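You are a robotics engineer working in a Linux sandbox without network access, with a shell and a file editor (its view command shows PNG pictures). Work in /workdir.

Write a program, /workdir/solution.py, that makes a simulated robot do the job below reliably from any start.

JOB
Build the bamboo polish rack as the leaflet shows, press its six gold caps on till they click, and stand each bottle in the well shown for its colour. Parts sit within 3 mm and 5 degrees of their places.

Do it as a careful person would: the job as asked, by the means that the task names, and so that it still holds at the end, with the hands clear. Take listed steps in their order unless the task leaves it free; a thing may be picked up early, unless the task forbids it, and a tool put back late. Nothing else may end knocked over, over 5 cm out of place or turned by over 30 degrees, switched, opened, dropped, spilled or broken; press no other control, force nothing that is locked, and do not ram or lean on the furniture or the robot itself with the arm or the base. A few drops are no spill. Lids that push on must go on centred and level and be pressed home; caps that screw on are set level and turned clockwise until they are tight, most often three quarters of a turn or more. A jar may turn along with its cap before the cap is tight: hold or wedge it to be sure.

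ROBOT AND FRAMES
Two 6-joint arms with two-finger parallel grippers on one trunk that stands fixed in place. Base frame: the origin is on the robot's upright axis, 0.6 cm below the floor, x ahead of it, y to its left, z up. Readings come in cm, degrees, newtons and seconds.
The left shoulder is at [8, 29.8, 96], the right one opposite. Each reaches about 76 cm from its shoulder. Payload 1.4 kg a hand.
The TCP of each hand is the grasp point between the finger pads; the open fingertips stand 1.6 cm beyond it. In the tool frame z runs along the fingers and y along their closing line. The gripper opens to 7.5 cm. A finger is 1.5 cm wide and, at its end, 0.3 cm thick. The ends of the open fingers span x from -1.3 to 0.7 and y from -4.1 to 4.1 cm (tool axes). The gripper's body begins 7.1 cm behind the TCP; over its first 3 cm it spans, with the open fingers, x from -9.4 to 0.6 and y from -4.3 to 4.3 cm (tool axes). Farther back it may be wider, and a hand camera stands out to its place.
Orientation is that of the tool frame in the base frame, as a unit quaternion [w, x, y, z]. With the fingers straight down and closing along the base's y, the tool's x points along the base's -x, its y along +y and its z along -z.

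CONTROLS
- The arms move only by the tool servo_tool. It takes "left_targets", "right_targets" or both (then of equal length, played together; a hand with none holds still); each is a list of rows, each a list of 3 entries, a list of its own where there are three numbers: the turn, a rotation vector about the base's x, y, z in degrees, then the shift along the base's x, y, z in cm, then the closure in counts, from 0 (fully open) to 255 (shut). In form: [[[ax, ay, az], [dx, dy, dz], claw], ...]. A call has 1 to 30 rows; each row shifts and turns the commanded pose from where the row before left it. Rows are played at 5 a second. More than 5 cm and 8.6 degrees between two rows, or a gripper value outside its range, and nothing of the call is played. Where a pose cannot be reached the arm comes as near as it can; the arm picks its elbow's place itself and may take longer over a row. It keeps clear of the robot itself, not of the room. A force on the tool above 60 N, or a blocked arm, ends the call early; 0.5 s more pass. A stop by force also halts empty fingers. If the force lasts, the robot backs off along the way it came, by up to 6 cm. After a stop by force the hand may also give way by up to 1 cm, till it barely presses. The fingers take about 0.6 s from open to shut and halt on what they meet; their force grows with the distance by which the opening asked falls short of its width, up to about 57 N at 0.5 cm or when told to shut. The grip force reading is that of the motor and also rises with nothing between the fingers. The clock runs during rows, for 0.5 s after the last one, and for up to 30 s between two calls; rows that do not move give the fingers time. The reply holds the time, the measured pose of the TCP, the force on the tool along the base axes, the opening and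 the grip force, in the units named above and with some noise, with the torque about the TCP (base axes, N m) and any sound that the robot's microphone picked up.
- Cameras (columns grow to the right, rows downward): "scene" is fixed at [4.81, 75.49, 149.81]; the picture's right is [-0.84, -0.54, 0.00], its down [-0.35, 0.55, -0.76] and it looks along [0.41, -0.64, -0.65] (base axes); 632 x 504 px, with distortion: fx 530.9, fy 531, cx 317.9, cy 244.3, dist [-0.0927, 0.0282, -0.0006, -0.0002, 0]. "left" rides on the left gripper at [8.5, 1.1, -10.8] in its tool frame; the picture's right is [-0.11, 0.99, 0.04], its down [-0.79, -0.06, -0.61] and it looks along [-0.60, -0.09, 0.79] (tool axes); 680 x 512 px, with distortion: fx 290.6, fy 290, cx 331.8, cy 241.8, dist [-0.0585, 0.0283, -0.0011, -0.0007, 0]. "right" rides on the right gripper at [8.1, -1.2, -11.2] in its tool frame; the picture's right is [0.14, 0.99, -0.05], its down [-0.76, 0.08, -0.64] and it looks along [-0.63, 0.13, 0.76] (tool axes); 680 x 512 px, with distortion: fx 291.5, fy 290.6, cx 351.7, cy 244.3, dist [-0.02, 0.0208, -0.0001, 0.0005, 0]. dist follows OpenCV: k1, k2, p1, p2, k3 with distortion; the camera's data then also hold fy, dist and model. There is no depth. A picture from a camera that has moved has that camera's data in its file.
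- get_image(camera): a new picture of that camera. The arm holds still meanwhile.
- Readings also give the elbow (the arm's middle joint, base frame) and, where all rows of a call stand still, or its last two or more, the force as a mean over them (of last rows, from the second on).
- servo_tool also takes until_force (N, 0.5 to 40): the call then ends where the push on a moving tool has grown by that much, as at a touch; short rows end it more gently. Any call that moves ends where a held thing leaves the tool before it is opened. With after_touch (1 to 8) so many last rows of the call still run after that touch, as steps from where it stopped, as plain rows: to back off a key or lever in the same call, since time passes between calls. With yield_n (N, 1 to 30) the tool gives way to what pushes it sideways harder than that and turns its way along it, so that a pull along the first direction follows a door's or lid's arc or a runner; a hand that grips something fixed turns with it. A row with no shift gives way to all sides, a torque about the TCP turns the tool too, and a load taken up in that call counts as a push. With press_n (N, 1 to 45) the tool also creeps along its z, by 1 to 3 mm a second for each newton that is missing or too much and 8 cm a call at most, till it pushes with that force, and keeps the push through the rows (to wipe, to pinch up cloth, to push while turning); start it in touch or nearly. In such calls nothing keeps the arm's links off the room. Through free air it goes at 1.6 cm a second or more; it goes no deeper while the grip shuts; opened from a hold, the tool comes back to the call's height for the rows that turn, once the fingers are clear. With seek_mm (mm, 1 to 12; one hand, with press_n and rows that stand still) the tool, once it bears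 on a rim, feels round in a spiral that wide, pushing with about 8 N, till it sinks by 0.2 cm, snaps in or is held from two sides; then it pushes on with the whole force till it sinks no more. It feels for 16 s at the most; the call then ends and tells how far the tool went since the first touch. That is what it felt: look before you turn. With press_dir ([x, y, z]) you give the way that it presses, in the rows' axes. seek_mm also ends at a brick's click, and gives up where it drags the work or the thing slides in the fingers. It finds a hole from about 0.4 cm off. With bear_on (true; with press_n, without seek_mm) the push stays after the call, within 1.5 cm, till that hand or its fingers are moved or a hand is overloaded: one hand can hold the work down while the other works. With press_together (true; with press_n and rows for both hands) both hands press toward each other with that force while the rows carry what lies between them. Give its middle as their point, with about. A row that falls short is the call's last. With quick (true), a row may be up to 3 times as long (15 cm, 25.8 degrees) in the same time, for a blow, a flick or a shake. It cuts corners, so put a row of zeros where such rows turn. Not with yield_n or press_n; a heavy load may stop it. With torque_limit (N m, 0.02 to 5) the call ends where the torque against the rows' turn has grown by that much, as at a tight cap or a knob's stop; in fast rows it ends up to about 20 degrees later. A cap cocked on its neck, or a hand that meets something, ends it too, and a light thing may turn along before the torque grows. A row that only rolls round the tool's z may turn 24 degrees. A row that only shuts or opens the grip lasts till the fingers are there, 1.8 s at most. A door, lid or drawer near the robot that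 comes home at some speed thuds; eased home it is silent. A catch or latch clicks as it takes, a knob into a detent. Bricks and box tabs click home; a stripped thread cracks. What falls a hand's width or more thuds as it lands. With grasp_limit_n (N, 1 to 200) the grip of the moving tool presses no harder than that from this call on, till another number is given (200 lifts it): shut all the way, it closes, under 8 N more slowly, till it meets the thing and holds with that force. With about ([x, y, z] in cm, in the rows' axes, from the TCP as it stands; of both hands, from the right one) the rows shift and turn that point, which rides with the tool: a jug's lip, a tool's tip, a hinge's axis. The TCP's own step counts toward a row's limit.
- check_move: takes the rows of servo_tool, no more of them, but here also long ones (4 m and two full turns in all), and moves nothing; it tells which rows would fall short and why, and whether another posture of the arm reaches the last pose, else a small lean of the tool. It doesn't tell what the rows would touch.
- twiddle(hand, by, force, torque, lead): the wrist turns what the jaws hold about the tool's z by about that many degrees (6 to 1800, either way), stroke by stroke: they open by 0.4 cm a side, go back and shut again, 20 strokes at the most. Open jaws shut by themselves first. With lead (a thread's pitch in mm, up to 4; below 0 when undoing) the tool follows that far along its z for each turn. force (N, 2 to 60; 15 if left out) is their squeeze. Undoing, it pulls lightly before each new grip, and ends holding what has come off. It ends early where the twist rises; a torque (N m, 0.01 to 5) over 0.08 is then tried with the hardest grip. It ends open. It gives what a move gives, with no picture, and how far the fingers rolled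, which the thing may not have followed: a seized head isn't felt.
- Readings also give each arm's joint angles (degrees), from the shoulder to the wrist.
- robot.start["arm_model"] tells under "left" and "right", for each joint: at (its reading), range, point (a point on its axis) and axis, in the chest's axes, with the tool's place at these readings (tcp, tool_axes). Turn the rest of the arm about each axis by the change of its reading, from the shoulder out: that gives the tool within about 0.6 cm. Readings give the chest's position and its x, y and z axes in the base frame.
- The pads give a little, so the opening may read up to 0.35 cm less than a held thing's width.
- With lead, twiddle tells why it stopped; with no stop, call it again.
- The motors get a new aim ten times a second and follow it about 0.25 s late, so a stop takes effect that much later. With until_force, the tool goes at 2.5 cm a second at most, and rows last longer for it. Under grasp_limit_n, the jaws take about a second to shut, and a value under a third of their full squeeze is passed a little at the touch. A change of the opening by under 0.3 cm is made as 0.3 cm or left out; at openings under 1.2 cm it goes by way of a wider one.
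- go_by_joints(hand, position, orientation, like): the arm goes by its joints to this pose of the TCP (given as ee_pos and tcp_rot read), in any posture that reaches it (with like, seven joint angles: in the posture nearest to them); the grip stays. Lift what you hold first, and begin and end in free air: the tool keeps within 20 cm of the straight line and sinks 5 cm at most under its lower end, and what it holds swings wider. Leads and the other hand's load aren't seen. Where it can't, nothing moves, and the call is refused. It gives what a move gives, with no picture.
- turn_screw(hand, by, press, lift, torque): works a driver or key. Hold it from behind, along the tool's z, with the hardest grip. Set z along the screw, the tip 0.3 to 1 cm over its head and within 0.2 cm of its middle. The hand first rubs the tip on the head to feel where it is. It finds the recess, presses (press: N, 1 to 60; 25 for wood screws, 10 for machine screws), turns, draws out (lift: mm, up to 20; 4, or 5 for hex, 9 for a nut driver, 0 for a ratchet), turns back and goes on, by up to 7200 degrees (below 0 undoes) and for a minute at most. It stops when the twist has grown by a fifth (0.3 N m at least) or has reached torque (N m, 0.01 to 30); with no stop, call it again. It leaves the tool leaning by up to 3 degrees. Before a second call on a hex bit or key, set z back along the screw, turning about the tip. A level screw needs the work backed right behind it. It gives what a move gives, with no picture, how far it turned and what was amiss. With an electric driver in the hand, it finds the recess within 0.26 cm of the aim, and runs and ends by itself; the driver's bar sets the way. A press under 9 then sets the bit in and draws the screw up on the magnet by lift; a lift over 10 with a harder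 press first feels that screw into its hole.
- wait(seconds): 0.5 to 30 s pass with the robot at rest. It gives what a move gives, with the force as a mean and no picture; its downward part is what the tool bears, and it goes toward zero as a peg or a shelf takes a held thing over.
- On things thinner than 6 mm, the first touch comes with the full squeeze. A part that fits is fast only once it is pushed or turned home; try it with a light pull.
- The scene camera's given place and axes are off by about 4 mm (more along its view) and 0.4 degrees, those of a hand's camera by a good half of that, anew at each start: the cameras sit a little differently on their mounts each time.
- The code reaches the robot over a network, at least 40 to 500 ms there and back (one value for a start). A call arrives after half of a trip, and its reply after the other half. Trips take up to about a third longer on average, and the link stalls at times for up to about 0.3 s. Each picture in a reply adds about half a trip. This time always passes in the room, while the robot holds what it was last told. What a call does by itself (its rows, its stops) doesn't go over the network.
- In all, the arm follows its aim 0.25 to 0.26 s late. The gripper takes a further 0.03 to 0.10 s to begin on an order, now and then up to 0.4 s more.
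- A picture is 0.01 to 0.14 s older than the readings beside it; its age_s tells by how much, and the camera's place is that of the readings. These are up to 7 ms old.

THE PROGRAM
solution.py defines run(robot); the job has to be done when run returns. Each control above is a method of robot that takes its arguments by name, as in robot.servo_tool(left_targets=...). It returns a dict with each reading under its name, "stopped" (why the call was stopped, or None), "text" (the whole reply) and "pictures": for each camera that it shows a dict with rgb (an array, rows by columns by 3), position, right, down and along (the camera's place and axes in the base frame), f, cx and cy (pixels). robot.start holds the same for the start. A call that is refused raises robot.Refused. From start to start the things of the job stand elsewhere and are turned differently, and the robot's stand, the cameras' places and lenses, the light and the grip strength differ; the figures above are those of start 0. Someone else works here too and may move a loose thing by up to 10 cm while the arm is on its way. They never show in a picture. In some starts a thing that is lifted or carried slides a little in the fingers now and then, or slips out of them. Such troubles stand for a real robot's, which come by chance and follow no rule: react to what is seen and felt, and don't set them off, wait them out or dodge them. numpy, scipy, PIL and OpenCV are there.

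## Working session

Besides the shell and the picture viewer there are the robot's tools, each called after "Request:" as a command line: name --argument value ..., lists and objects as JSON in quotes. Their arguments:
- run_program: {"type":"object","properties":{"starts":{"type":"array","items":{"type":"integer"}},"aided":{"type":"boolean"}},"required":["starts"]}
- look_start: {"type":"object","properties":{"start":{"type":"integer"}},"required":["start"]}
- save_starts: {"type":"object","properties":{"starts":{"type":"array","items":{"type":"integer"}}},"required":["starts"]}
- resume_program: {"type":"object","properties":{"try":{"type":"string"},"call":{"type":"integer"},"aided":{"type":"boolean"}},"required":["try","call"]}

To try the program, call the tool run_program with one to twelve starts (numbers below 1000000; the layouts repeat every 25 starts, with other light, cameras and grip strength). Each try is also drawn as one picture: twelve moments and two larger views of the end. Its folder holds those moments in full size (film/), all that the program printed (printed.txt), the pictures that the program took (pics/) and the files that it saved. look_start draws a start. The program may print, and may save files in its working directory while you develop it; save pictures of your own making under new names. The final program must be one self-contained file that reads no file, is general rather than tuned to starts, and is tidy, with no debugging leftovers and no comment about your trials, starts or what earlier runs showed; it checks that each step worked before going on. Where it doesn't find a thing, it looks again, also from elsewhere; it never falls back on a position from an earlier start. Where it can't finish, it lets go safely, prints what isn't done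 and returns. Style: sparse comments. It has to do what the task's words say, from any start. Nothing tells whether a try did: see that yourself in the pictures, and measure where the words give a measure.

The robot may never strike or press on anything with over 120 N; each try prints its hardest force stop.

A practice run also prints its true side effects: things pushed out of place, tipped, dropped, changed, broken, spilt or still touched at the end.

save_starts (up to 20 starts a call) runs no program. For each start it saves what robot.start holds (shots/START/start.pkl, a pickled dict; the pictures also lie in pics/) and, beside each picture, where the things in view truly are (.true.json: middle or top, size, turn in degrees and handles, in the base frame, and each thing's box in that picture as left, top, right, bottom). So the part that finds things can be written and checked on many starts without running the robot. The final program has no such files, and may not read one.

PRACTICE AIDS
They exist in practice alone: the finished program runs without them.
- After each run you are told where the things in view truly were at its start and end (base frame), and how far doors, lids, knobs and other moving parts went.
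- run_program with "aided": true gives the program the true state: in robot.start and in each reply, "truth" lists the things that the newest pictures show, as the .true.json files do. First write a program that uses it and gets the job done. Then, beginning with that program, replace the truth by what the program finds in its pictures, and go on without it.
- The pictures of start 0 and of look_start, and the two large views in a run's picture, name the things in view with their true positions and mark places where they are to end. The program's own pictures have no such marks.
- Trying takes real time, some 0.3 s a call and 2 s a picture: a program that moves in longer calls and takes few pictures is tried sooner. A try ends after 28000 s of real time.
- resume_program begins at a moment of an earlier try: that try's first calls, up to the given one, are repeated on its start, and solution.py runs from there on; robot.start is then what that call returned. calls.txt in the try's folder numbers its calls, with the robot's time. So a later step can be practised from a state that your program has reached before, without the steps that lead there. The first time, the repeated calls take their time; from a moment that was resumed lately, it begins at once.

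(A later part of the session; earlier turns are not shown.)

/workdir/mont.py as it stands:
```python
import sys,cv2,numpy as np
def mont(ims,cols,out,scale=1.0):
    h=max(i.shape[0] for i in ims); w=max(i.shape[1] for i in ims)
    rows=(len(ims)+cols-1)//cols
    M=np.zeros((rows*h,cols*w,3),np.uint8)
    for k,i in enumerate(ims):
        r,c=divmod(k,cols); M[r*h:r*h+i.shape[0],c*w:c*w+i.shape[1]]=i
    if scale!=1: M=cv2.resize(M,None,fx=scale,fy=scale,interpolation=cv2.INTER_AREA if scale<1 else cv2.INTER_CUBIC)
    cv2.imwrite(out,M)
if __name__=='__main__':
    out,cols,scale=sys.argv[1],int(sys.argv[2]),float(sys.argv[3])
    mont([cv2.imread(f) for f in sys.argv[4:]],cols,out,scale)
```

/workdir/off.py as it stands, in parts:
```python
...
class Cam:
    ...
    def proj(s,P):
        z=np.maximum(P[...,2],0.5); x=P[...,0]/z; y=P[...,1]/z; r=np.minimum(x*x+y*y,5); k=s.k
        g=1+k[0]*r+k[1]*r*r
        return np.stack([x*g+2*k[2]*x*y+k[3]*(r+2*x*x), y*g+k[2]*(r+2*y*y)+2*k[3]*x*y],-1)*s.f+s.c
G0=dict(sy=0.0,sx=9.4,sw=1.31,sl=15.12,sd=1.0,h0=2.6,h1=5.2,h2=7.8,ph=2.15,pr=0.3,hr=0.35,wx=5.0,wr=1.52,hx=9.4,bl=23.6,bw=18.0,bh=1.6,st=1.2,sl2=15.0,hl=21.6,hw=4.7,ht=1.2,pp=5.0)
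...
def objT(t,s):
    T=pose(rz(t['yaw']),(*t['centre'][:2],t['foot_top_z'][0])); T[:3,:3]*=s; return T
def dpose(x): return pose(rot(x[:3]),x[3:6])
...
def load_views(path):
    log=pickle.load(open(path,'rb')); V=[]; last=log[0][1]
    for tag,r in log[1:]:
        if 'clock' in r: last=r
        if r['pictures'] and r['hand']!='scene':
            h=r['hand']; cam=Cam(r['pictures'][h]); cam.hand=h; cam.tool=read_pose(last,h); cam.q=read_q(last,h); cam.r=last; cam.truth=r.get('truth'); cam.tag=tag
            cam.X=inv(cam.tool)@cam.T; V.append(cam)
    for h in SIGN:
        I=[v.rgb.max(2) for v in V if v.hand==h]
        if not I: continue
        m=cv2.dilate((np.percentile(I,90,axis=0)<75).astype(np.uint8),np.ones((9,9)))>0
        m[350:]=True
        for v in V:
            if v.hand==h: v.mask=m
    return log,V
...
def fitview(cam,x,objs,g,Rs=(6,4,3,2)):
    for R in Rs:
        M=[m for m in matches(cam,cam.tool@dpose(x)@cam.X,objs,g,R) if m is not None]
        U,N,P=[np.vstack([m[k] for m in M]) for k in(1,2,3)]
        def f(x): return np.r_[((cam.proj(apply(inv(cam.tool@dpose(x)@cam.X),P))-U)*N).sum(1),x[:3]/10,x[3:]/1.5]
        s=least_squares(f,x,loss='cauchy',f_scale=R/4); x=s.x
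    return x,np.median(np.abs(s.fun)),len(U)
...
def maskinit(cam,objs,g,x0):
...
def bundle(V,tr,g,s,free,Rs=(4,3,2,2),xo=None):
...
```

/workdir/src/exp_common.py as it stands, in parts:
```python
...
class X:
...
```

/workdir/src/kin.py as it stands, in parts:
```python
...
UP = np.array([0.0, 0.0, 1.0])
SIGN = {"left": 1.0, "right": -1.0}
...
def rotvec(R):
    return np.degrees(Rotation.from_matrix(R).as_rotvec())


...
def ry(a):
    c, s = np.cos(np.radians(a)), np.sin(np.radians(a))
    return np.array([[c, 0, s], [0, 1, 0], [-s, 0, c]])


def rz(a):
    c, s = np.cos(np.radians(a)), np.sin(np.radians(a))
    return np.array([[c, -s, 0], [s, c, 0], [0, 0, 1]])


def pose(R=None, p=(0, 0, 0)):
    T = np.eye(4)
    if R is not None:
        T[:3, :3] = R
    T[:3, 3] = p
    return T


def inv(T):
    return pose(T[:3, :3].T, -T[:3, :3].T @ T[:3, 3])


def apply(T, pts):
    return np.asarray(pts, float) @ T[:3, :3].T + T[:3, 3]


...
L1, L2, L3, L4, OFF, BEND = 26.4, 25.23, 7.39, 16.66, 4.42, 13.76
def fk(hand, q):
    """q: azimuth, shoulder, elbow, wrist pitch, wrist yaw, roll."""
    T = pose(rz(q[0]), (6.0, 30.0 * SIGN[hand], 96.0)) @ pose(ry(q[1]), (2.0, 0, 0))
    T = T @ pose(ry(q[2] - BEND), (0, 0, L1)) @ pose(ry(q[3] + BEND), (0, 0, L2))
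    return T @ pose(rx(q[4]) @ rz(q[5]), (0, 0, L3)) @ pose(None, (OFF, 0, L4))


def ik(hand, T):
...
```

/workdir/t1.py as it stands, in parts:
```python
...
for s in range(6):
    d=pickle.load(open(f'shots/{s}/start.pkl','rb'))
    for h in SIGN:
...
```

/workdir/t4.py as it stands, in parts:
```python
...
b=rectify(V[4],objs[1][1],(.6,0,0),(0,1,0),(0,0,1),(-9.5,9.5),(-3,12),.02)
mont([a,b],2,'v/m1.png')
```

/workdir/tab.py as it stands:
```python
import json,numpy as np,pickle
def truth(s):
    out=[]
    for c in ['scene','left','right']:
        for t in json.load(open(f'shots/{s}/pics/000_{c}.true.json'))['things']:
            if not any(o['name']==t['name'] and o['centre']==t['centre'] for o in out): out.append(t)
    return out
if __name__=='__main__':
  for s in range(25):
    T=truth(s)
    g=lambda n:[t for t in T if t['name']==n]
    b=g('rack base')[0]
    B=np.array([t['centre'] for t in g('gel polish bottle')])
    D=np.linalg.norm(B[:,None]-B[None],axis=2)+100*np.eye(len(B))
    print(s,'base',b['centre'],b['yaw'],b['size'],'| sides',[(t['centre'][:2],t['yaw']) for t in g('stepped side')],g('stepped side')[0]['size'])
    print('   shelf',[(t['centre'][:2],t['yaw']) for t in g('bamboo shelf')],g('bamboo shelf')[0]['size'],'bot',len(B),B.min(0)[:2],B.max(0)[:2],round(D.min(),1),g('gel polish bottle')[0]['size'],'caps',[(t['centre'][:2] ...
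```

Request:
run_program --starts '[1,4,10]' --aided true

```text
start 1: the program ran to its end; ended at 210 s after 192 calls; force stops 0; side effects: none; picture: runs/005_start1/film.png
truly, at the start (base frame, cm): rack base middle [45.7, 0.7, 74.6], turned -83.0 degrees; stepped side middle [49.4, 28.3, 79.1], turned -164.0 degrees; stepped side middle [54.2, 29.6, 79.1], turned -164.0 degrees; bamboo shelf middle [32.1, -25.7, 74.4], turned -81.0 degrees; gel polish bottle middle [30.4, 34.5, 77.2], turned 55.0 degrees; gel polish bottle middle [30.4, 14.8, 77.2], turned 177.0 degrees; gel polish bottle middle [23.0, 19.4, 77.2], turned -110.0 degrees; bamboo shelf middle [41.5, -24.8, 74.4], turned -80.0 degrees; gel polish bottle middle [35.1, 30.7, 77.2], turned -147.0 degrees; gel polish bottle middle [37.9, 23.0, 77.2], turned 145.0 degrees; gel polish bottle middle [25.7, 40.5, 77.2], turned 89.0 degrees; bamboo shelf middle [48.4, -23.7, 74.4], turned -79.0 degrees; gel polish bottle middle [25.0, 24.2, 77.2], turned 152.0 degrees; gel polish bottle middle [32.6, 24.2, 77.2], turned 56.0 degrees; gel polish bottle middle [22.5, 10.4, 77.2], turned -122.0 degrees; locking cap middle [59.9, -35.9, 74.6], turned -13.0 degrees
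truly, at the end (base frame, cm): rack base middle [45.7, 0.7, 74.6], turned -83.0 degrees; stepped side middle [49.4, 28.3, 79.1], turned -164.0 degrees; stepped side middle [54.2, 29.6, 79.1], turned -164.0 degrees; bamboo shelf middle [32.1, -25.7, 74.4], turned -81.0 degrees; gel polish bottle middle [30.4, 34.5, 77.2], turned 55.0 degrees; gel polish bottle middle [30.4, 14.8, 77.2], turned 177.0 degrees; gel polish bottle middle [23.0, 19.4, 77.2], turned -110.0 degrees; bamboo shelf middle [41.5, -24.8, 74.4], turned -80.0 degrees; gel polish bottle middle [35.1, 30.7, 77.2], turned -147.0 degrees; gel polish bottle middle [37.9, 23.0, 77.2], turned 145.0 degrees; gel polish bottle middle [25.7, 40.5, 77.2], turned 89.0 degrees; bamboo shelf middle [48.4, -23.7, 74.4], turned -79.0 degrees; gel polish bottle middle [25.0, 24.2, 77.2], turned 152.0 degrees; gel polish bottle middle [32.6, 24.2, 77.2], turned 56.0 degrees; gel polish bottle middle [22.5, 10.4, 77.2], turned -122.0 degrees; locking cap middle [59.9, -35.9, 74.6], turned -13.0 degrees
ight [37.91 -9.89 88.79] err [ 0.14 -0.02  0.06] [-0.23  0.26 -0.05] F [-4.1, -2.5, -1.2] dq [-0.12  0.37 -0.66  0.6  -0.06 -0.18] None [] 0.6
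step right [38.06 -9.89 88.79] err [ 0.14 -0.04  0.18] [-0.06  0.08 -0.04] F [-1.3, -0.7, -0.7] dq [-0.19  0.1  -0.51  0.51 -0.11 -0.06] None [] 0.4
step right [38.21 -9.89 88.79] err [ 0.16 -0.06  0.21] [ 0.11 -0.11 -0.03] F [-2.3, -0.8, 0.7] dq [-0.16  0.04 -0.57  0.42 -0.07 -0.14] None [] 0.7
step right [38.36 -9.89 88.79] err [ 0.22 -0.04  0.15] [-0.03 -0.03 -0.04] F [-0.7, -0.9, -0.7] dq [-0.24  0.18 -0.62  0.43 -0.03 -0.13] None [] 0.5
step right [38.21 -9.89 88.79] err [ 0.34 -0.02  0.14] [-0.03 -0.03 -0.04] F [0.8, 0.2, 0.4] dq [-0.26  0.44 -0.87  0.52 -0.07 -0.24] None [] 0.5
step right [38.06 -9.89 88.79] err [ 0.28 -0.1   0.02] [-0.12  0.29 -0.03] F [1.4, 0.7, 0.2] dq [-0.39  0.6  -0.81  0.51 -0.11 -0.26] None [] 0.5
step right [37.91 -9.89 88.79] err [ 0.31 -0.06  0.06] [-0.12  0.29 -0.03] F [1.3, 1.1, -0.5] dq [-0.32  0.67 -0.96  0.6  -0.06 -0.28] None [] 0.5
step right [37.76 -9.89 88.79] err [ 0.22 -0.1   0.04] [-0.24  0.28 -0.08] F [0.8, 0.2, -0.6] dq [-0.34  0.63 -0.81  0.68 -0.1  -0.3 ] None [] 0.5
step right [37.76 -9.89 88.94] err [ 0.22 -0.15 -0.02] [-0.12  0.29 -0.03] F [1.1, 0.4, 0.2] dq [-0.34  0.43 -0.59  0.45 -0.1  -0.3 ] None [] 0.5
step right [37.76 -9.89 89.09] err [ 0.2  -0.18 -0.13] [-0.27  0.39 -0.07] F [0.3, 0.1, -0.8] dq [-0.44  0.64 -0.56  0.43 -0.1  -0.3 ] None [] 0.5
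step right [37.76 -9.89 89.24] err [ 0.16 -0.16 -0.11] [-0.27  0.39 -0.07] F [-0.5, -1.3, -2.4] dq [-0.34  0.64 -0.64  0.5  -0.1  -0.3 ] None [] 0.5
step right [37.76 -9.89 89.39] err [ 0.21 -0.14 -0.11] [-0.27  0.39 -0.07] F [-1.0, -1.1, -1.6] dq [-0.34  0.74 -0.72  0.47 -0.1  -0.3 ] None [] 0.5
step right [37.76 -9.89 89.24] err [ 0.26 -0.13  0.02] [-0.27  0.39 -0.07] F [-0.3, 1.0, 0.2] dq [-0.44  0.64 -0.94  0.6  -0.1  -0.3 ] None [] 0.4
step right [37.76 -9.89 89.09] err [ 0.29 -0.2   0.05] [-0.11  0.32 -0.17] F [-2.9, -0.8, -1.6] dq [-0.54  0.54 -0.76  0.53 -0.2  -0.3 ] None [] 0.6
step right [37.76 -9.89 88.94] err [ 0.28 -0.06  0.16] [-0.06  0.08 -0.04] F [1.1, -0.4, 1.1] dq [-0.34  0.43 -0.89  0.55 -0.1  -0.3 ] None [] 0.4
step right [37.76 -9.89 88.79] err [ 0.2  -0.13  0.08] [-0.09  0.19 -0.03] F [-1.9, -0.3, -0.5] dq [-0.34  0.33 -0.61  0.58 -0.1  -0.3 ] None [] 0.4
park right [ 28. -30.  97.] err [ 0.12  0.28 -0.21] [0.23 0.34 0.  ] F [-0.3, 0.6, -1.2] dq [ 0.5   0.68 -0.08 -0.2  -0.2   0.5 ] None [] 1.3

start 4: the program ran to its end; ended at 277 s after 192 calls; force stops 0; side effects: none; picture: runs/005_start4/film.png
truly, at the start (base frame, cm): rack base middle [50.5, -3.1, 76.2], turned -78.0 degrees; stepped side middle [53.5, 24.1, 80.6], turned 160.0 degrees; stepped side middle [58.1, 22.4, 80.6], turned 160.0 degrees; bamboo shelf middle [35.3, -37.6, 75.9], turned -74.0 degrees; gel polish bottle middle [31.8, 27.0, 78.7], turned -92.0 degrees; gel polish bottle middle [36.6, 23.4, 78.7], turned 134.0 degrees; gel polish bottle middle [37.5, 8.6, 78.7], turned -114.0 degrees; bamboo shelf middle [43.4, -32.5, 75.9], turned -83.0 degrees; gel polish bottle middle [29.0, 11.5, 78.7], turned -86.0 degrees; gel polish bottle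 middle [38.2, 14.6, 78.7], turned 40.0 degrees; gel polish bottle middle [46.4, 39.4, 78.7], turned 125.0 degrees; bamboo shelf middle [51.0, -31.6, 75.9], turned -88.0 degrees; gel polish bottle middle [36.6, 31.0, 78.7], turned 84.0 degrees; gel polish bottle middle [30.3, -2.0, 78.7], turned 71.0 degrees; gel polish bottle middle [37.2, 38.6, 78.7], turned 161.0 degrees; locking cap middle [61.6, -37.7, 76.1], turned -120.0 degrees
truly, at the end (base frame, cm): rack base middle [50.5, -3.1, 76.2], turned -78.0 degrees; stepped side middle [53.5, 24.1, 80.6], turned 160.0 degrees; stepped side middle [58.1, 22.4, 80.6], turned 160.0 degrees; bamboo shelf middle [35.3, -37.6, 75.9], turned -74.0 degrees; gel polish bottle middle [31.8, 27.0, 78.7], turned -92.0 degrees; gel polish bottle middle [36.6, 23.4, 78.7], turned 134.0 degrees; gel polish bottle middle [37.5, 8.6, 78.7], turned -114.0 degrees; bamboo shelf middle [43.4, -32.5, 75.9], turned -83.0 degrees; gel polish bottle middle [29.0, 11.5, 78.7], turned -86.0 degrees; gel polish bottle middle [38.2, 14.6, 78.7], turned 40.0 degrees; gel polish bottle middle [46.4, 39.4, 78.7], turned 125.0 degrees; bamboo shelf middle [51.0, -31.6, 75.9], turned -88.0 degrees; gel polish bottle middle [36.6, 31.0, 78.7], turned 84.0 degrees; gel polish bottle middle [30.3, -2.0, 78.7], turned 71.0 degrees; gel polish bottle middle [37.2, 38.6, 78.7], turned 161.0 degrees; locking cap middle [61.6, -37.7, 76.1], turned -120.0 degrees
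-0.1   0.06] [-0.2   0.05  0.13] F [-0.5, -0.3, -0.5] dq [-0.13  0.05 -0.11  0.17  0.13 -0.31] None [] 0.6
step right [ 41.77 -14.05  90.37] err [ 0.01 -0.06  0.17] [-0.15 -0.19  0.14] F [-2.0, -0.5, -0.1] dq [-0.03 -0.24 -0.02  0.07  0.16 -0.22] None [] 0.5
step right [ 41.92 -14.05  90.37] err [ 0.13 -0.06  0.24] [ 0.01 -0.39  0.15] F [-1.7, 0.0, -0.3] dq [-0.14 -0.13 -0.23  0.06  0.1  -0.24] None [] 0.5
step right [ 42.07 -14.05  90.37] err [ 0.05 -0.02  0.21] [-0.15 -0.31  0.25] F [-5.7, -1.7, -1.7] dq [ 0.05 -0.22 -0.04  0.06  0.23 -0.15] None [] 0.5
step right [ 41.92 -14.05  90.37] err [ 0.18 -0.03  0.23] [-0.04 -0.28  0.27] F [1.1, 0.8, 0.6] dq [-0.04 -0.03 -0.43  0.26  0.1  -0.34] None [] 0.5
step right [ 41.77 -14.05  90.37] err [0.23 0.02 0.15] [-0.17 -0.2   0.25] F [3.4, 1.7, 1.2] dq [-0.03  0.26 -0.72  0.27  0.16 -0.32] None [] 0.5
step right [ 41.62 -14.05  90.37] err [ 0.23 -0.14  0.01] [-0.22  0.04  0.24] F [1.2, 1.1, -0.2] dq [-0.23  0.35 -0.51  0.27  0.03 -0.41] None [] 0.5
step right [ 41.47 -14.05  90.37] err [ 0.3  -0.12  0.09] [-0.2  -0.09  0.26] F [0.9, 0.6, 0.4] dq [-0.32  0.43 -0.8   0.37  0.   -0.5 ] None [] 0.5
step right [ 41.47 -14.05  90.52] err [ 0.22 -0.14 -0.07] [-0.22  0.04  0.24] F [1.3, 0.8, -0.2] dq [-0.22  0.42 -0.36  0.04  0.   -0.5 ] None [] 0.5
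step right [ 41.47 -14.05  90.67] err [ 0.16 -0.15 -0.17] [-0.25  0.16  0.24] F [0.2, 1.3, 0.2] dq [-0.22  0.4  -0.12 -0.08  0.   -0.4 ] None [] 0.5
step right [ 41.47 -14.05  90.82] err [ 0.17 -0.16 -0.07] [-0.2   0.05  0.13] F [-0.4, -0.1, -1.2] dq [-0.22  0.28 -0.18 -0.    0.   -0.5 ] None [] 0.5
step right [ 41.47 -14.05  90.97] err [ 0.08 -0.21 -0.1 ] [-0.23  0.16  0.13] F [-1.1, -0.5, -1.2] dq [-0.32  0.26 -0.03 -0.03  0.   -0.5 ] None [] 0.5
step right [ 41.47 -14.05  90.82] err [ 0.07 -0.16  0.04] [-0.25  0.16  0.24] F [1.8, 0.5, 1.4] dq [-0.22  0.18 -0.28  0.3   0.   -0.4 ] None [] 0.7
step right [ 41.47 -14.05  90.67] err [ 0.21 -0.17  0.21] [-0.15 -0.19  0.14] F [0.7, 1.2, 0.3] dq [-0.32  0.1  -0.52  0.42  0.   -0.4 ] None [] 0.5
step right [ 41.47 -14.05  90.52] err [ 0.24 -0.14  0.32] [-0.02 -0.28  0.16] F [-0.2, 0.4, 1.3] dq [-0.32  0.02 -0.66  0.54  0.   -0.4 ] None [] 0.5
step right [ 41.47 -14.05  90.37] err [ 0.24 -0.11  0.38] [ 0.01 -0.39  0.15] F [0.2, -0.3, 1.0] dq [-0.22 -0.07 -0.7   0.47  0.   -0.4 ] None [] 0.5
park right [ 28. -30.  97.] err [0.22 0.04 0.04] [ 0.   -0.34  0.  ] F [-0.1, -0.6, -0.4] dq [ 0.    0.28 -0.38 -0.2   0.    0.1 ] None [] 1.2

start 10: the program ran to its end; ended at 235 s after 192 calls; force stops 0; side effects: none; picture: runs/005_start10/film.png
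truly, at the start (base frame, cm): rack base middle [39.8, -3.5, 75.0], turned -100.0 degrees; stepped side middle [44.3, 24.0, 79.4], turned 169.0 degrees; stepped side middle [49.1, 23.1, 79.4], turned 169.0 degrees; bamboo shelf middle [24.2, -31.9, 74.8], turned -90.0 degrees; gel polish bottle middle [29.6, 34.2, 77.5], turned -10.0 degrees; gel polish bottle middle [21.5, 30.4, 77.5], turned 23.0 degrees; gel polish bottle middle [29.3, 39.3, 77.5], turned -132.0 degrees; bamboo shelf middle [31.3, -31.5, 74.8], turned -86.0 degrees; gel polish bottle middle [43.3, 38.1, 77.5], turned -38.0 degrees; gel polish bottle middle [36.5, 39.9, 77.5], turned -50.0 degrees; gel polish bottle middle [24.9, 11.6, 77.5], turned 15.0 degrees; bamboo shelf middle [39.1, -32.5, 74.8], turned -78.0 degrees; gel polish bottle middle [21.3, 19.5, 77.5], turned 19.0 degrees; gel polish bottle middle [24.0, 24.6, 77.5], turned 85.0 degrees; gel polish bottle middle [32.2, 15.4, 77.5], turned -63.0 degrees; locking cap middle [51.5, -21.4, 74.9], turned 32.0 degrees
truly, at the end (base frame, cm): rack base middle [39.8, -3.5, 75.0], turned -100.0 degrees; stepped side middle [44.3, 24.0, 79.4], turned 169.0 degrees; stepped side middle [49.1, 23.1, 79.4], turned 169.0 degrees; bamboo shelf middle [24.2, -31.9, 74.8], turned -90.0 degrees; gel polish bottle middle [29.6, 34.2, 77.5], turned -10.0 degrees; gel polish bottle middle [21.5, 30.4, 77.5], turned 23.0 degrees; gel polish bottle middle [29.3, 39.3, 77.5], turned -132.0 degrees; bamboo shelf middle [31.3, -31.5, 74.8], turned -86.0 degrees; gel polish bottle middle [36.5, 39.9, 77.5], turned -50.0 degrees; gel polish bottle middle [24.9, 11.6, 77.5], turned 15.0 degrees; bamboo shelf middle [39.1, -32.5, 74.8], turned -78.0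 degrees; gel polish bottle middle [21.3, 19.5, 77.5], turned 19.0 degrees; gel polish bottle middle [24.0, 24.6, 77.5], turned 85.0 degrees; gel polish bottle middle [32.2, 15.4, 77.5], turned -63.0 degrees; locking cap middle [51.5, -21.4, 74.9], turned 32.0 degrees; locking cap middle [47.5, -24.1, 74.9], turned 106.0 degrees
-0.25] [-0.54 -0.13 -0.16] F [-0.4, -0.8, -0.7] dq [-0.06  0.04  0.66 -0.51  0.56 -0.05] None [] 0.5
step right [ 31.28 -14.74  89.19] err [-0.09 -0.21 -0.13] [-0.48 -0.35 -0.17] F [2.6, 2.4, 1.1] dq [ 0.1  -0.24  0.64 -0.4   0.61  0.  ] None [] 0.7
step right [ 31.43 -14.74  89.19] err [-0.15 -0.29 -0.17] [-0.53 -0.25 -0.06] F [-1.4, -0.3, -0.2] dq [ 0.06 -0.42  0.92 -0.41  0.66 -0.05] None [] 0.5
step right [ 31.58 -14.74  89.19] err [-0.16 -0.23 -0.21] [-0.53 -0.25 -0.06] F [-1.5, -0.2, 0.1] dq [ 0.12 -0.3   0.9  -0.41  0.62  0.1 ] None [] 0.4
step right [ 31.43 -14.74  89.19] err [-0.04 -0.19 -0.18] [-0.62 -0.27 -0.19] F [0.9, 0.4, -0.3] dq [ 0.06 -0.12  0.52 -0.41  0.66 -0.05] None [] 0.4
step right [ 31.28 -14.74  89.19] err [ 0.08 -0.21 -0.13] [-0.53 -0.25 -0.06] F [2.7, 1.8, 0.6] dq [-0.1   0.06  0.34 -0.4   0.61 -0.2 ] None [] 0.5
step right [ 31.13 -14.74  89.19] err [ 0.01 -0.26 -0.22] [-0.56 -0.14 -0.05] F [1.1, 0.3, 0.3] dq [-0.06  0.04  0.46 -0.41  0.56 -0.25] None [] 0.4
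step right [ 30.98 -14.74  89.19] err [ 0.12 -0.24 -0.16] [-0.53 -0.25 -0.06] F [0.4, 0.7, 0.2] dq [-0.22  0.12  0.29 -0.41  0.5  -0.4 ] None [] 0.4
step right [ 30.98 -14.74  89.34] err [ 0.01 -0.3  -0.34] [-0.59 -0.03 -0.05] F [0.4, -0.1, -1.5] dq [-0.22  0.25  0.63 -0.48  0.5  -0.4 ] None [] 0.4
step right [ 30.98 -14.74  89.49] err [ 0.06 -0.34 -0.37] [-0.7  -0.06 -0.07] F [0.1, 0.2, -3.0] dq [-0.32  0.27  0.67 -0.64  0.5  -0.4 ] None [] 0.5
step right [ 30.98 -14.74  89.64] err [-0.04 -0.22 -0.36] [-0.73  0.05 -0.06] F [0.7, -0.8, -1.6] dq [-0.02  0.29  0.62 -0.51  0.5  -0.2 ] None [] 0.5
step right [ 30.98 -14.74  89.79] err [-0.06 -0.26 -0.38] [-0.73  0.07 -0.09] F [0.0, -0.1, -0.5] dq [-0.02  0.21  0.66 -0.57  0.5  -0.2 ] None [] 0.5
step right [ 30.98 -14.74  89.64] err [-0.02 -0.24 -0.24] [-0.57 -0.   -0.19] F [1.3, -0.4, 0.4] dq [-0.02  0.09  0.42 -0.31  0.5  -0.2 ] None [] 0.5
step right [ 30.98 -14.74  89.49] err [ 0.07 -0.24 -0.07] [-0.51 -0.24 -0.17] F [-0.5, 1.1, -0.1] dq [-0.12 -0.03  0.27 -0.14  0.5  -0.2 ] None [] 0.5
step right [ 30.98 -14.74  89.34] err [ 0.08 -0.22 -0.04] [-0.5  -0.36 -0.07] F [-0.3, 0.4, 0.4] dq [-0.12 -0.05  0.23 -0.28  0.5  -0.2 ] None [] 0.6
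step right [ 30.98 -14.74  89.19] err [-0.   -0.22 -0.02] [-0.48 -0.35 -0.17] F [0.2, -0.1, 0.6] dq [-0.02 -0.28  0.39 -0.11  0.5  -0.1 ] None [] 0.5
park right [ 28. -30.  97.] err [-0.1   0.04 -0.1 ] [-0.34  0.11  0.34] F [-3.8, -0.2, -2.8] dq [ 0.3  -0.12  0.42 -0.2   0.3   0.  ] None [] 1.1
```

```bash
cd /workdir && cat >> off.py <<'E'
def lever(q):
    a=np.radians([q[1],q[1]+q[2]-BEND,q[1]+q[2]+q[3]]); w=1.2*12*np.sin(a[2]); e=w+2.0*L2*np.sin(a[1])
    T=fk('left',q); ax=rz(q[0])@ry(q[1]+q[2]+q[3])@[1,0,0]
    return np.array([0,e+3.2*L1*np.sin(a[0]),e,w,ax@np.cross(T[:3,2]*8,-UP),T[:3,2]@np.cross(T[:3,0]*1,-UP)])/100
def kmodel(h,q,p):
    p=p.reshape(-1,6); B=pose(None,(6,30*SIGN[h],92))
    return B@dpose(p[3])@inv(B)@fk(h,q+p[0]+p[1]*lever(q)+p[2]*(q-[0,30,80,50,0,0])/100)@dpose(p[4])
def kfit(W,sig,loss='soft_l1'):
    sig=np.ravel(sig)
    def f(p):
        r=[]
        for v in W:
            D=inv(v.tool@dpose(v.x))@kmodel(v.hand,v.q,p*sig); r.append(np.r_[rotvec(D[:3,:3])/.08,apply(D,(0,0,12))/.02-(0,0,12/.02)])
        return np.r_[np.ravel(r),p]
    s=least_squares(f,np.zeros(30),loss=loss); return s.x*sig,s.fun[:6*len(W)].reshape(-1,6)*[.08,.08,.08,.02,.02,.02],s.cost
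SIG=np.array([[3]*6,[.5]*6,[0]*6,[.3,.3,.3,1.5,1.5,1.5],[.3,.3,.3,.2,.2,.2]],float)
E
cat > t5.py <<'E'
from off import *
for st in sys.argv[1:]:
    log,V=load_views(f'runs/005_start{st}/log.pkl')
    tr=[t for t in log[0][1]['truth'] if t['name'] in('rack base','bamboo shelf','stepped side')]
    s=np.mean([tr[0]['size'][0]/23.6,tr[0]['size'][1]/18,tr[1]['size'][1]/15,tr[-1]['size'][0]/21.6])
    objs=[(t['name'],objT(t,s)) for t in tr]
    for h in SIGN:
        W=[]; p=np.zeros(30)
        Xs=[v.X for v in V if v.hand==h]; X=pose(Rotation.from_matrix([x[:3,:3] for x in Xs]).mean().as_matrix(),np.mean([x[:3,3] for x in Xs],0))
        print('X spread',np.std([x[:3,3] for x in Xs],0),np.std([rotvec(x[:3,:3]@X[:3,:3].T) for x in Xs],0))
        for v in V:
            if v.hand!=h: continue
            v.X=X; v.tool=v.T@inv(X); v.q=ik(h,v.tool)
            D=inv(v.tool)@kmodel(h,v.q,p); x=np.r_[rotvec(D[:3,:3]),D[:3,3]]
            if len(W)<3: x=maskinit(v,objs,G0,x)
            v.x,v.e,v.n=fitview(v,x,objs,G0,(8,6,4,3,2))
            if v.e<.3 and v.n>150:
                W.append(v)
                if len(W)<8 or len(W)%8==0: p=kfit(W,SIG)[0]
        print(h,len(W))
    V=[v for v in V if v.e<.35 and v.n>120]
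    g,o,objs=bundle(V,tr,G0,s,[k for k in G0 if k not in('sd','ph')],Rs=(3,3,2,2,2))
    print({k:round(float(v),3) for k,v in g.items()})
    for v in V: _,v.e,v.n=fitview(v,v.x,objs,g,(2,)); v.rgb=v.img=v.mask=None
    pickle.dump((V,objs,g),open(f'v/k{st}.pkl','wb'))
E
export OMP_NUM_THREADS=1; (python3 t5.py 1 4 > v/o1.txt &  python3 t5.py 10 > v/o2.txt; wait); grep -v '^[23] ' v/o1.txt v/o2.txt -h
cat > t6.py <<'E'
from off import *
for st in (1,4,10):
    V,objs,g=pickle.load(open(f'v/k{st}.pkl','rb'))
    for h in SIGN:
        W=[v for v in V if v.hand==h and v.tag=='view' and v.n>200]
        for name,S in dict(basic=SIG*[[1],[0],[0],[1],[1]],sag=SIG*[[1],[4],[0],[1],[1]],gain=SIG*[[1],[4],[0],[1],[1]]+[[0],[0],[2],[0],[0]]).items():
            p,R,c=kfit(W,S); print(st,h,len(W),name,round(c),np.sqrt((R**2).mean(0)))
            if name=='sag': print('    ',*p.reshape(5,6)[[0,1,3,4]])
E
python3 t6.py
```

```text
X spread [0.02 0.03 0.02] [0.06 0.06 0.05]
left 53
X spread [0.02 0.02 0.02] [0.05 0.05 0.06]
right 28
{'sy': 0.009, 'sx': 9.401, 'sw': 1.311, 'sl': 15.061, 'sd': 1.0, 'h0': 2.673, 'h1': 5.261, 'h2': 7.852, 'ph': 2.15, 'pr': 0.296, 'hr': 0.344, 'wx': 4.982, 'wr': 1.515, 'hx': 9.368, 'bl': 23.557, 'bw': 17.939, 'bh': 1.55, 'st': 1.2, 'sl2': 14.923, 'hl': 21.512, 'hw': 4.662, 'ht': 1.119, 'pp': 5.002}
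X spread [0.02 0.03 0.02] [0.06 0.06 0.06]
left 29
X spread [0.02 0.03 0.02] [0.07 0.06 0.08]
right 24
{'sy': 0.002, 'sx': 9.402, 'sw': 1.29, 'sl': 15.085, 'sd': 1.0, 'h0': 2.8, 'h1': 5.405, 'h2': 8.01, 'ph': 2.15, 'pr': 0.288, 'hr': 0.337, 'wx': 4.979, 'wr': 1.511, 'hx': 9.357, 'bl': 23.588, 'bw': 17.997, 'bh': 1.599, 'st': 1.202, 'sl2': 14.947, 'hl': 21.492, 'hw': 4.682, 'ht': 1.11, 'pp': 5.008}
X spread [0.02 0.02 0.02] [0.05 0.05 0.05]
left 49
X spread [0.02 0.02 0.01] [0.06 0.06 0.05]
right 27
{'sy': 0.003, 'sx': 9.43, 'sw': 1.298, 'sl': 15.081, 'sd': 1.0, 'h0': 2.701, 'h1': 5.296, 'h2': 7.903, 'ph': 2.15, 'pr': 0.291, 'hr': 0.335, 'wx': 5.002, 'wr': 1.506, 'hx': 9.401, 'bl': 23.64, 'bw': 18.01, 'bh': 1.581, 'st': 1.198, 'sl2': 14.911, 'hl': 21.593, 'hw': 4.7, 'ht': 1.138, 'pp': 4.99}
1 left 29 basic 106 [0.07 0.07 0.09 0.05 0.03 0.03]
1 left 29 sag 97 [0.05 0.06 0.09 0.05 0.03 0.03]
     [-0.71 -0.07  0.35  0.95 -2.4   0.92] [0.   0.35 0.31 2.66 3.82 2.41] [-0.03 -0.73 -0.01  0.59 -0.32 -0.14] [-0.11  0.05  0.04 -0.04 -0.4   0.05]
1 left 29 gain 86 [0.04 0.06 0.08 0.05 0.03 0.02]
1 right 29 basic 182 [0.12 0.11 0.12 0.07 0.07 0.04]
1 right 29 sag 129 [0.07 0.08 0.11 0.06 0.05 0.03]
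     [-0.15 -0.62  0.78 -0.03  0.34  0.91] [0.   0.7  0.25 6.04 7.92 0.46] [ 0.07 -0.73 -0.    0.38  0.14 -0.09] [-0.07 -0.11  0.   -0.09  0.04 -0.02]
1 right 29 gain 116 [0.06 0.07 0.09 0.06 0.04 0.03]
4 left 25 basic 151 [0.14 0.1  0.09 0.06 0.06 0.03]
4 left 25 sag 123 [0.06 0.06 0.09 0.06 0.06 0.03]
     [ 0.25 -0.03  0.03  1.93  1.42  0.  ] [0.   0.39 0.48 3.86 6.99 0.63] [ 0.35 -0.52  0.    0.88  0.23 -0.07] [-0.2  -0.06  0.02 -0.32 -0.2  -0.08]
4 left 25 gain 117 [0.06 0.06 0.09 0.06 0.06 0.03]
4 right 24 basic 199 [0.36 0.16 0.12 0.05 0.08 0.15]
4 right 24 sag 156 [0.35 0.14 0.11 0.04 0.06 0.14]
     [ 0.18 -0.02  0.09 -2.31  0.84 -1.87] [0.   0.51 0.06 5.16 6.74 1.1 ] [ 0.01 -0.73  0.   -0.92  0.23  0.09] [-0.04 -0.07 -0.01 -0.25 -0.04 -0.01]
4 right 24 gain 148 [0.35 0.14 0.1  0.05 0.06 0.14]
10 left 27 basic 123 [0.09 0.06 0.11 0.04 0.06 0.03]
10 left 27 sag 108 [0.06 0.06 0.1  0.04 0.06 0.02]
     [-0.41  0.06  0.56 -3.53 -2.46  0.08] [-0.    0.41 -0.39  3.74  5.88  0.91] [ 0.02 -0.49 -0.   -1.21 -0.49  0.38] [-0.05  0.34  0.03  0.14 -0.2  -0.17]
10 left 27 gain 99 [0.06 0.05 0.09 0.04 0.06 0.02]
10 right 28 basic 214 [0.19 0.15 0.11 0.06 0.06 0.05]
10 right 28 sag 156 [0.1  0.08 0.1  0.06 0.05 0.03]
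     [ 0.07  0.2   1.23  5.43  1.25 -0.12] [-0.    0.36 -1.46  9.41  8.24  0.29] [-0.25 -0.95 -0.    2.47  0.33 -0.56] [-0.35 -0.15 -0.01 -0.33  0.07  0.2 ]
10 right 28 gain 148 [0.11 0.08 0.09 0.06 0.05 0.03]
```

```bash
cd /workdir && cat > t7.py <<'E'
from off import *
def feats(V,v):
    i=V.index(v); dq=v.q-V[i-1].q
    return np.tanh(dq/.3), np.tanh(lever(v.q)/.004)
for st in (1,4,10):
    V,objs,g=pickle.load(open(f'v/k{st}.pkl','rb'))
    for h in SIGN:
        W=[v for v in V if v.hand==h and v.tag=='view' and v.n>200]
        F=[feats(V,v) for v in W]
        sig=np.array([[1,1,1,4,3,3],[0,1,1,8,8,3],[0]*6,[.3,1,0,2,2,2],[.3,.3,.3,.2,.2,.2],[.1]*6,[0,0,0,.2,.2,.2]]).ravel()
        def f(p):
            r=[]; p=p*sig
            for v,(a,b) in zip(W,F):
                D=inv(v.tool@dpose(v.x))@kmodel(v.hand,v.q+p[30:36]*a+p[36:]*b,p[:30]); A=rz(-v.q[0])@v.tool[:3,:3]; r.append(np.r_[A@rotvec(D[:3,:3])/.08,A@(apply(D,(0,0,12))-(0,0,12))/.02])
            return np.r_[np.ravel(r),p/(sig+1e-9)]
        s=least_squares(f,np.zeros(42),loss='soft_l1'); R=s.fun[:6*len(W)].reshape(-1,6)*[.08,.08,.08,.02,.02,.02]; p=s.x*sig
        print(st,h,round(s.cost),1.48*np.median(np.abs(R),0),'|',*p.reshape(-1,6)[[1,3,5,6]])
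        if h=='left' and st==1:
            S=[v for v in V if v.hand==h and v.tag=='step']
            for v in S:
                T=v.tool@dpose(v.x); M=kmodel(h,v.q,p[:30]); print('   cmd',v.r['cmd'][:3,3]-S[0].r['cmd'][:3,3],'read',v.tool[:3,3]-S[0].tool[:3,3],'true-model',apply(T,(0,0,12))-apply(M,(0,0,12)),v.r['left_joint angles'])
E
python3 t7.py
```

```text
1 left 62 [0.05 0.06 0.05 0.02 0.03 0.02] | [ 0.    0.34  0.44  2.54  3.43 -0.01] [-0.09 -0.86  0.    0.54 -0.31 -0.24] [-0.07 -0.02  0.01  0.01 -0.02 -0.02] [-0.    0.   -0.    0.38  0.03  0.06]
   cmd [0. 0. 0.] read [0. 0. 0.] true-model [-0.22  0.03 -0.04] [28.5, 19.0, 0.0, 100.2, 40.7, 90.3, -0.3]
   cmd [0.   0.15 0.  ] read [ 0.01  0.18 -0.09] true-model [-0.22  0.05 -0.08] [28.2, 18.9, 0.0, 100.3, 40.7, 90.0, -0.4]
   cmd [0.  0.3 0. ] read [-0.01  0.4  -0.23] true-model [-0.24  0.05 -0.07] [27.8, 18.9, 0.0, 100.8, 40.5, 89.8, -0.5]
   cmd [0.   0.45 0.  ] read [-0.06  0.52 -0.31] true-model [-0.23  0.05 -0.07] [27.7, 18.8, 0.0, 101.2, 40.4, 89.8, -0.6]
   cmd [0.  0.3 0. ] read [-0.09  0.48 -0.32] true-model [-0.2   0.1  -0.06] [27.8, 18.8, 0.0, 101.1, 40.4, 89.8, -0.6]
   cmd [0.   0.15 0.  ] read [-0.02  0.37 -0.16] true-model [-0.17  0.16 -0.06] [27.9, 18.8, 0.0, 100.8, 40.5, 89.8, -0.6]
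   cmd [0. 0. 0.] read [-0.08  0.27 -0.15] true-model [-0.16  0.19 -0.06] [28.1, 18.8, 0.0, 100.8, 40.5, 89.8, -0.4]
   cmd [ 0.   -0.15  0.  ] read [-0.01  0.11 -0.05] true-model [-0.15  0.18 -0.05] [28.2, 18.8, 0.0, 100.5, 40.5, 89.8, -0.3]
   cmd [ 0.15 -0.15  0.  ] read [0.18 0.02 0.01] true-model [-0.15  0.18 -0.02] [28.2, 19.2, 0.0, 100.0, 40.7, 89.8, -0.3]
   cmd [ 0.3  -0.15  0.  ] read [ 0.24  0.05 -0.01] true-model [-0.17  0.12 -0.05] [28.1, 19.3, 0.0, 99.9, 40.7, 89.8, -0.3]
   cmd [ 0.45 -0.15  0.  ] read [ 0.44 -0.03 -0.03] true-model [-0.2   0.1  -0.03] [28.0, 19.7, 0.0, 99.5, 40.7, 89.8, -0.4]
   cmd [ 0.6  -0.15  0.  ] read [ 0.53 -0.03  0.07] true-model [-0.2   0.06 -0.05] [27.9, 19.8, 0.0, 99.0, 41.0, 89.8, -0.4]
   cmd [ 0.45 -0.15  0.  ] read [ 0.49 -0.08  0.09] true-model [-0.17  0.11 -0.06] [28.1, 19.7, 0.0, 99.0, 41.0, 89.8, -0.3]
   cmd [ 0.3  -0.15  0.  ] read [ 0.35 -0.   -0.1 ] true-model [-0.17  0.11 -0.07] [28.1, 19.7, 0.0, 99.4, 40.8, 89.8, -0.4]
   cmd [ 0.15 -0.15  0.  ] read [ 0.14  0.01 -0.24] true-model [-0.16  0.2  -0.11] [28.2, 19.6, 0.0, 99.9, 40.7, 89.9, -0.3]
   cmd [ 0.   -0.15  0.  ] read [ 0.06  0.07 -0.23] true-model [-0.17  0.19 -0.07] [28.2, 19.4, 0.0, 100.2, 40.7, 89.8, -0.3]
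   cmd [ 0.   -0.15  0.15] read [ 0.01  0.08 -0.21] true-model [-0.17  0.2  -0.07] [28.2, 19.3, 0.0, 100.2, 40.9, 89.8, -0.3]
   cmd [ 0.   -0.15  0.3 ] read [-0.02  0.09 -0.13] true-model [-0.15  0.2  -0.09] [28.2, 19.3, 0.0, 100.0, 41.1, 89.8, -0.3]
   cmd [ 0.   -0.15  0.45] read [-0.06  0.11 -0.05] true-model [-0.14  0.19 -0.08] [28.2, 19.3, 0.0, 99.8, 41.4, 89.8, -0.3]
   cmd [ 0.   -0.15  0.6 ] read [-0.1   0.03  0.2 ] true-model [-0.16  0.18 -0.08] [28.4, 19.0, 0.0, 99.6, 41.8, 89.8, -0.2]
   cmd [ 0.   -0.15  0.45] read [-0.1  -0.01  0.23] true-model [-0.16  0.12 -0.06] [28.3, 19.0, 0.0, 99.6, 41.7, 89.8, -0.1]
   cmd [ 0.   -0.15  0.3 ] read [ 0.01 -0.06  0.22] true-model [-0.17  0.12 -0.05] [28.4, 19.1, 0.0, 99.6, 41.4, 89.8, -0.1]
   cmd [ 0.   -0.15  0.15] read [ 0.02 -0.09  0.13] true-model [-0.16  0.14 -0.05] [28.4, 19.1, 0.0, 99.8, 41.1, 89.8, -0.1]
   cmd [ 0.   -0.15  0.  ] read [-0.06 -0.01 -0.09] true-model [-0.19  0.12 -0.05] [28.4, 19.0, 0.0, 100.3, 40.8, 89.8, -0.1]
1 right 50 [0.05 0.06 0.03 0.02 0.02 0.02] | [0.   0.45 0.25 3.49 4.65 0.1 ] [ 0.08 -0.77 -0.    0.33  0.01 -0.12] [-0.12 -0.01 -0.01 -0.01 -0.05 -0.02] [0.   0.   0.   0.09 0.06 0.03]
4 left 76 [0.04 0.04 0.06 0.02 0.03 0.01] | [-0.    0.28  0.87  3.53  8.32  0.26] [ 0.35 -0.53 -0.    0.78  0.24 -0.09] [-0.09  0.01  0.03  0.01  0.    0.  ] [ 0.   -0.    0.    0.02 -0.01  0.02]
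4 right 146 [0.06 0.05 0.05 0.01 0.04 0.02] | [ 0.    0.54 -0.04  5.2   3.09  0.09] [ 0.07 -0.88 -0.   -0.9   0.26  0.01] [-0.05 -0.   -0.01 -0.   -0.02 -0.  ] [ 0.   -0.    0.    0.05  0.15  0.06]
10 left 59 [0.06 0.05 0.08 0.01 0.03 0.02] | [ 0.    0.27  0.18  2.81  4.79 -0.03] [-0.04 -0.57  0.   -1.29 -0.45  0.3 ] [-0.09 -0.    0.   -0.   -0.04 -0.03] [-0.    0.    0.    0.02  0.04  0.  ]
10 right 90 [0.11 0.07 0.04 0.02 0.01 0.02] | [-0.    0.31 -1.33  6.79  6.79 -0.07] [-0.24 -1.    0.    2.48  0.27 -0.59] [-0.12 -0.02 -0.01 -0.   -0.02 -0.02] [-0.   -0.   -0.    0.09  0.07 -0.  ]
```

Request:
save_starts --starts '[25,26,28,42,44,48,67,69,73,98,53,78]'

```text
shots/25: start.pkl, pics/000_scene.true.json, pics/000_right.true.json, pics/000_left.true.json
shots/26: start.pkl, pics/000_scene.true.json, pics/000_right.true.json, pics/000_left.true.json
shots/28: start.pkl, pics/000_scene.true.json, pics/000_right.true.json, pics/000_left.true.json
shots/42: start.pkl, pics/000_scene.true.json, pics/000_right.true.json, pics/000_left.true.json
shots/44: start.pkl, pics/000_scene.true.json, pics/000_right.true.json, pics/000_left.true.json
shots/48: start.pkl, pics/000_scene.true.json, pics/000_right.true.json, pics/000_left.true.json
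shots/67: start.pkl, pics/000_scene.true.json, pics/000_right.true.json, pics/000_left.true.json
shots/69: start.pkl, pics/000_scene.true.json, pics/000_right.true.json, pics/000_left.true.json
shots/73: start.pkl, pics/000_scene.true.json, pics/000_right.true.json, pics/000_left.true.json
shots/98: start.pkl, pics/000_scene.true.json, pics/000_right.true.json, pics/000_left.true.json
shots/53: start.pkl, pics/000_scene.true.json, pics/000_right.true.json, pics/000_left.true.json
shots/78: start.pkl, pics/000_scene.true.json, pics/000_right.true.json, pics/000_left.true.json
```

```bash
cd /workdir && cat > t8.py <<'E'
from off import *
from tab import truth
for s in (0,25,3,28,53,78,17,42,67,19,44,69,23,48,73,98):
    T=truth(s); g=lambda n:[t for t in T if t['name']==n]
    print(s,[(*t['centre'][:2],t['yaw']) for n in('rack base','stepped side','bamboo shelf','locking cap') for t in g(n)],g('rack base')[0]['foot_top_z'],g('rack base')[0]['size'][0])
ims=[]
for s in range(25):
    d=pickle.load(open(f'shots/{s}/start.pkl','rb')); c=Cam(d['pictures']['scene']); z=truth(s)[0]['foot_top_z'][0]+.7
    k=3; X,Y=np.meshgrid(np.arange(90,10,-1/k),np.arange(62,-68,-1/k),indexing='ij')
    u=c.proj(apply(inv(c.T),np.dstack([X,Y,0*X+z]))).astype(np.float32)
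    im=cv2.remap(c.rgb[...,::-1],u[...,0],u[...,1],cv2.INTER_LINEAR); im=np.clip(im*1.3,0,255).astype(np.uint8)
    for r in(60,70): cv2.ellipse(im,(92*k,84*k),(r*k,r*k),0,-115,-60,(0,0,255))
    cv2.rectangle(im,((62-13)*k,(90-47)*k),((62+10)*k,(90-29)*k),(0,255,0))
    cv2.putText(im,str(s),(5,15),0,.5,(0,255,0)); ims.append(im)
mont(ims,5,'v/m1.png')
E
python3 t8.py
```

```text
0 [(52.5, 11.2, -95.0), (55.8, 33.6, 172.0), (60.8, 32.9, 172.0), (39.2, -20.6, -85.0), (48.3, -20.8, -79.0), (57.1, -18.7, -88.0), (62.9, -26.2, 175.0)] [75.1, 76.8] 22.7
25 [(52.5, 11.2, -95.0), (55.8, 33.6, 172.0), (60.8, 32.9, 172.0), (39.2, -20.6, -85.0), (48.3, -20.8, -79.0), (57.1, -18.7, -88.0), (62.9, -26.2, 175.0)] [75.1, 76.8] 22.7
3 [(49.2, 2.7, -91.0), (54.9, 29.1, -176.0), (59.7, 30.7, 5.0), (39.4, -29.7, -84.0), (45.8, -24.8, -76.0), (55.2, -25.1, -73.0), (38.1, -11.2, -48.0)] [75.1, 76.7] 22.2
28 [(49.2, 2.7, -91.0), (54.9, 29.1, -176.0), (59.7, 30.7, 5.0), (39.4, -29.7, -84.0), (45.8, -24.8, -76.0), (55.2, -25.1, -73.0), (65.4, -38.6, 39.0)] [75.1, 76.7] 22.2
53 [(49.2, 2.7, -91.0), (54.9, 29.1, -176.0), (59.7, 30.7, 5.0), (39.4, -29.7, -84.0), (45.8, -24.8, -76.0), (55.2, -25.0, -73.0), (65.4, -38.6, 39.0)] [75.1, 76.7] 22.2
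78 [(49.2, 2.7, -91.0), (54.9, 29.1, -176.0), (59.7, 30.7, 5.0), (39.4, -29.7, -84.0), (45.8, -24.8, -76.0), (55.2, -25.0, -73.0), (65.4, -38.6, 39.0)] [75.1, 76.7] 22.2
17 [(48.8, 8.8, -95.0), (54.6, 33.0, -163.0), (59.4, 34.5, -163.0), (32.9, -18.8, -98.0), (40.9, -17.7, -87.0), (50.4, -19.3, -82.0), (73.5, -21.2, -127.0)] [75.0, 76.7] 22.8
42 [(48.8, 8.8, -95.0), (54.6, 33.0, -163.0), (59.4, 34.5, -163.0), (32.9, -18.8, -98.0), (40.9, -17.7, -87.0), (50.4, -19.3, -82.0), (66.3, -24.8, 48.0)] [75.0, 76.7] 22.8
67 [(48.8, 8.8, -95.0), (54.6, 33.0, -163.0), (59.4, 34.5, -163.0), (32.9, -18.8, -98.0), (40.9, -17.7, -87.0), (50.4, -19.3, -82.0), (73.5, -21.2, -127.0)] [75.0, 76.7] 22.8
19 [(49.2, -14.0, -87.0), (57.8, 11.9, 163.0), (62.4, 10.5, 163.0), (30.3, -38.4, -92.0), (38.5, -36.9, -100.0), (48.2, -40.0, -105.0), (52.8, -55.8, -63.0)] [73.5, 75.1] 21.9
44 [(49.2, -14.0, -87.0), (57.8, 11.9, 163.0), (62.4, 10.5, 163.0), (30.3, -38.4, -92.0), (38.5, -36.9, -100.0), (48.2, -40.0, -105.0), (52.8, -55.8, -63.0)] [73.5, 75.1] 21.9
69 [(49.2, -14.0, -87.0), (57.8, 11.9, 163.0), (62.4, 10.5, 163.0), (30.3, -38.4, -92.0), (38.5, -36.9, -100.0), (48.2, -40.0, -105.0), (52.8, -55.8, -63.0)] [73.5, 75.1] 21.9
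23 [(52.1, 10.3, -75.0), (54.8, 38.8, -143.0), (58.7, 41.8, -143.0), (38.2, -17.9, -89.0), (46.9, -19.3, -83.0), (54.4, -14.8, -82.0), (75.8, -22.0, 142.0)] [74.4, 76.0] 22.5
48 [(52.1, 10.3, -75.0), (54.8, 38.7, -143.0), (58.7, 41.7, -143.0), (38.2, -17.9, -89.0), (46.9, -19.3, -83.0), (54.3, -14.8, -82.0), (75.8, -22.0, 141.0)] [74.4, 76.0] 22.5
73 [(52.1, 10.3, -75.0), (54.8, 38.7, -143.0), (58.7, 41.7, -143.0), (38.2, -17.9, -89.0), (46.9, -19.3, -83.0), (54.3, -14.8, -82.0), (75.8, -22.0, 141.0)] [74.4, 76.0] 22.5
98 [(52.1, 10.3, -75.0), (54.8, 38.7, -143.0), (58.7, 41.7, -143.0), (38.2, -17.9, -89.0), (46.9, -19.3, -83.0), (54.3, -14.8, -82.0), (63.7, -28.6, -139.0)] [74.4, 76.0] 22.5
```

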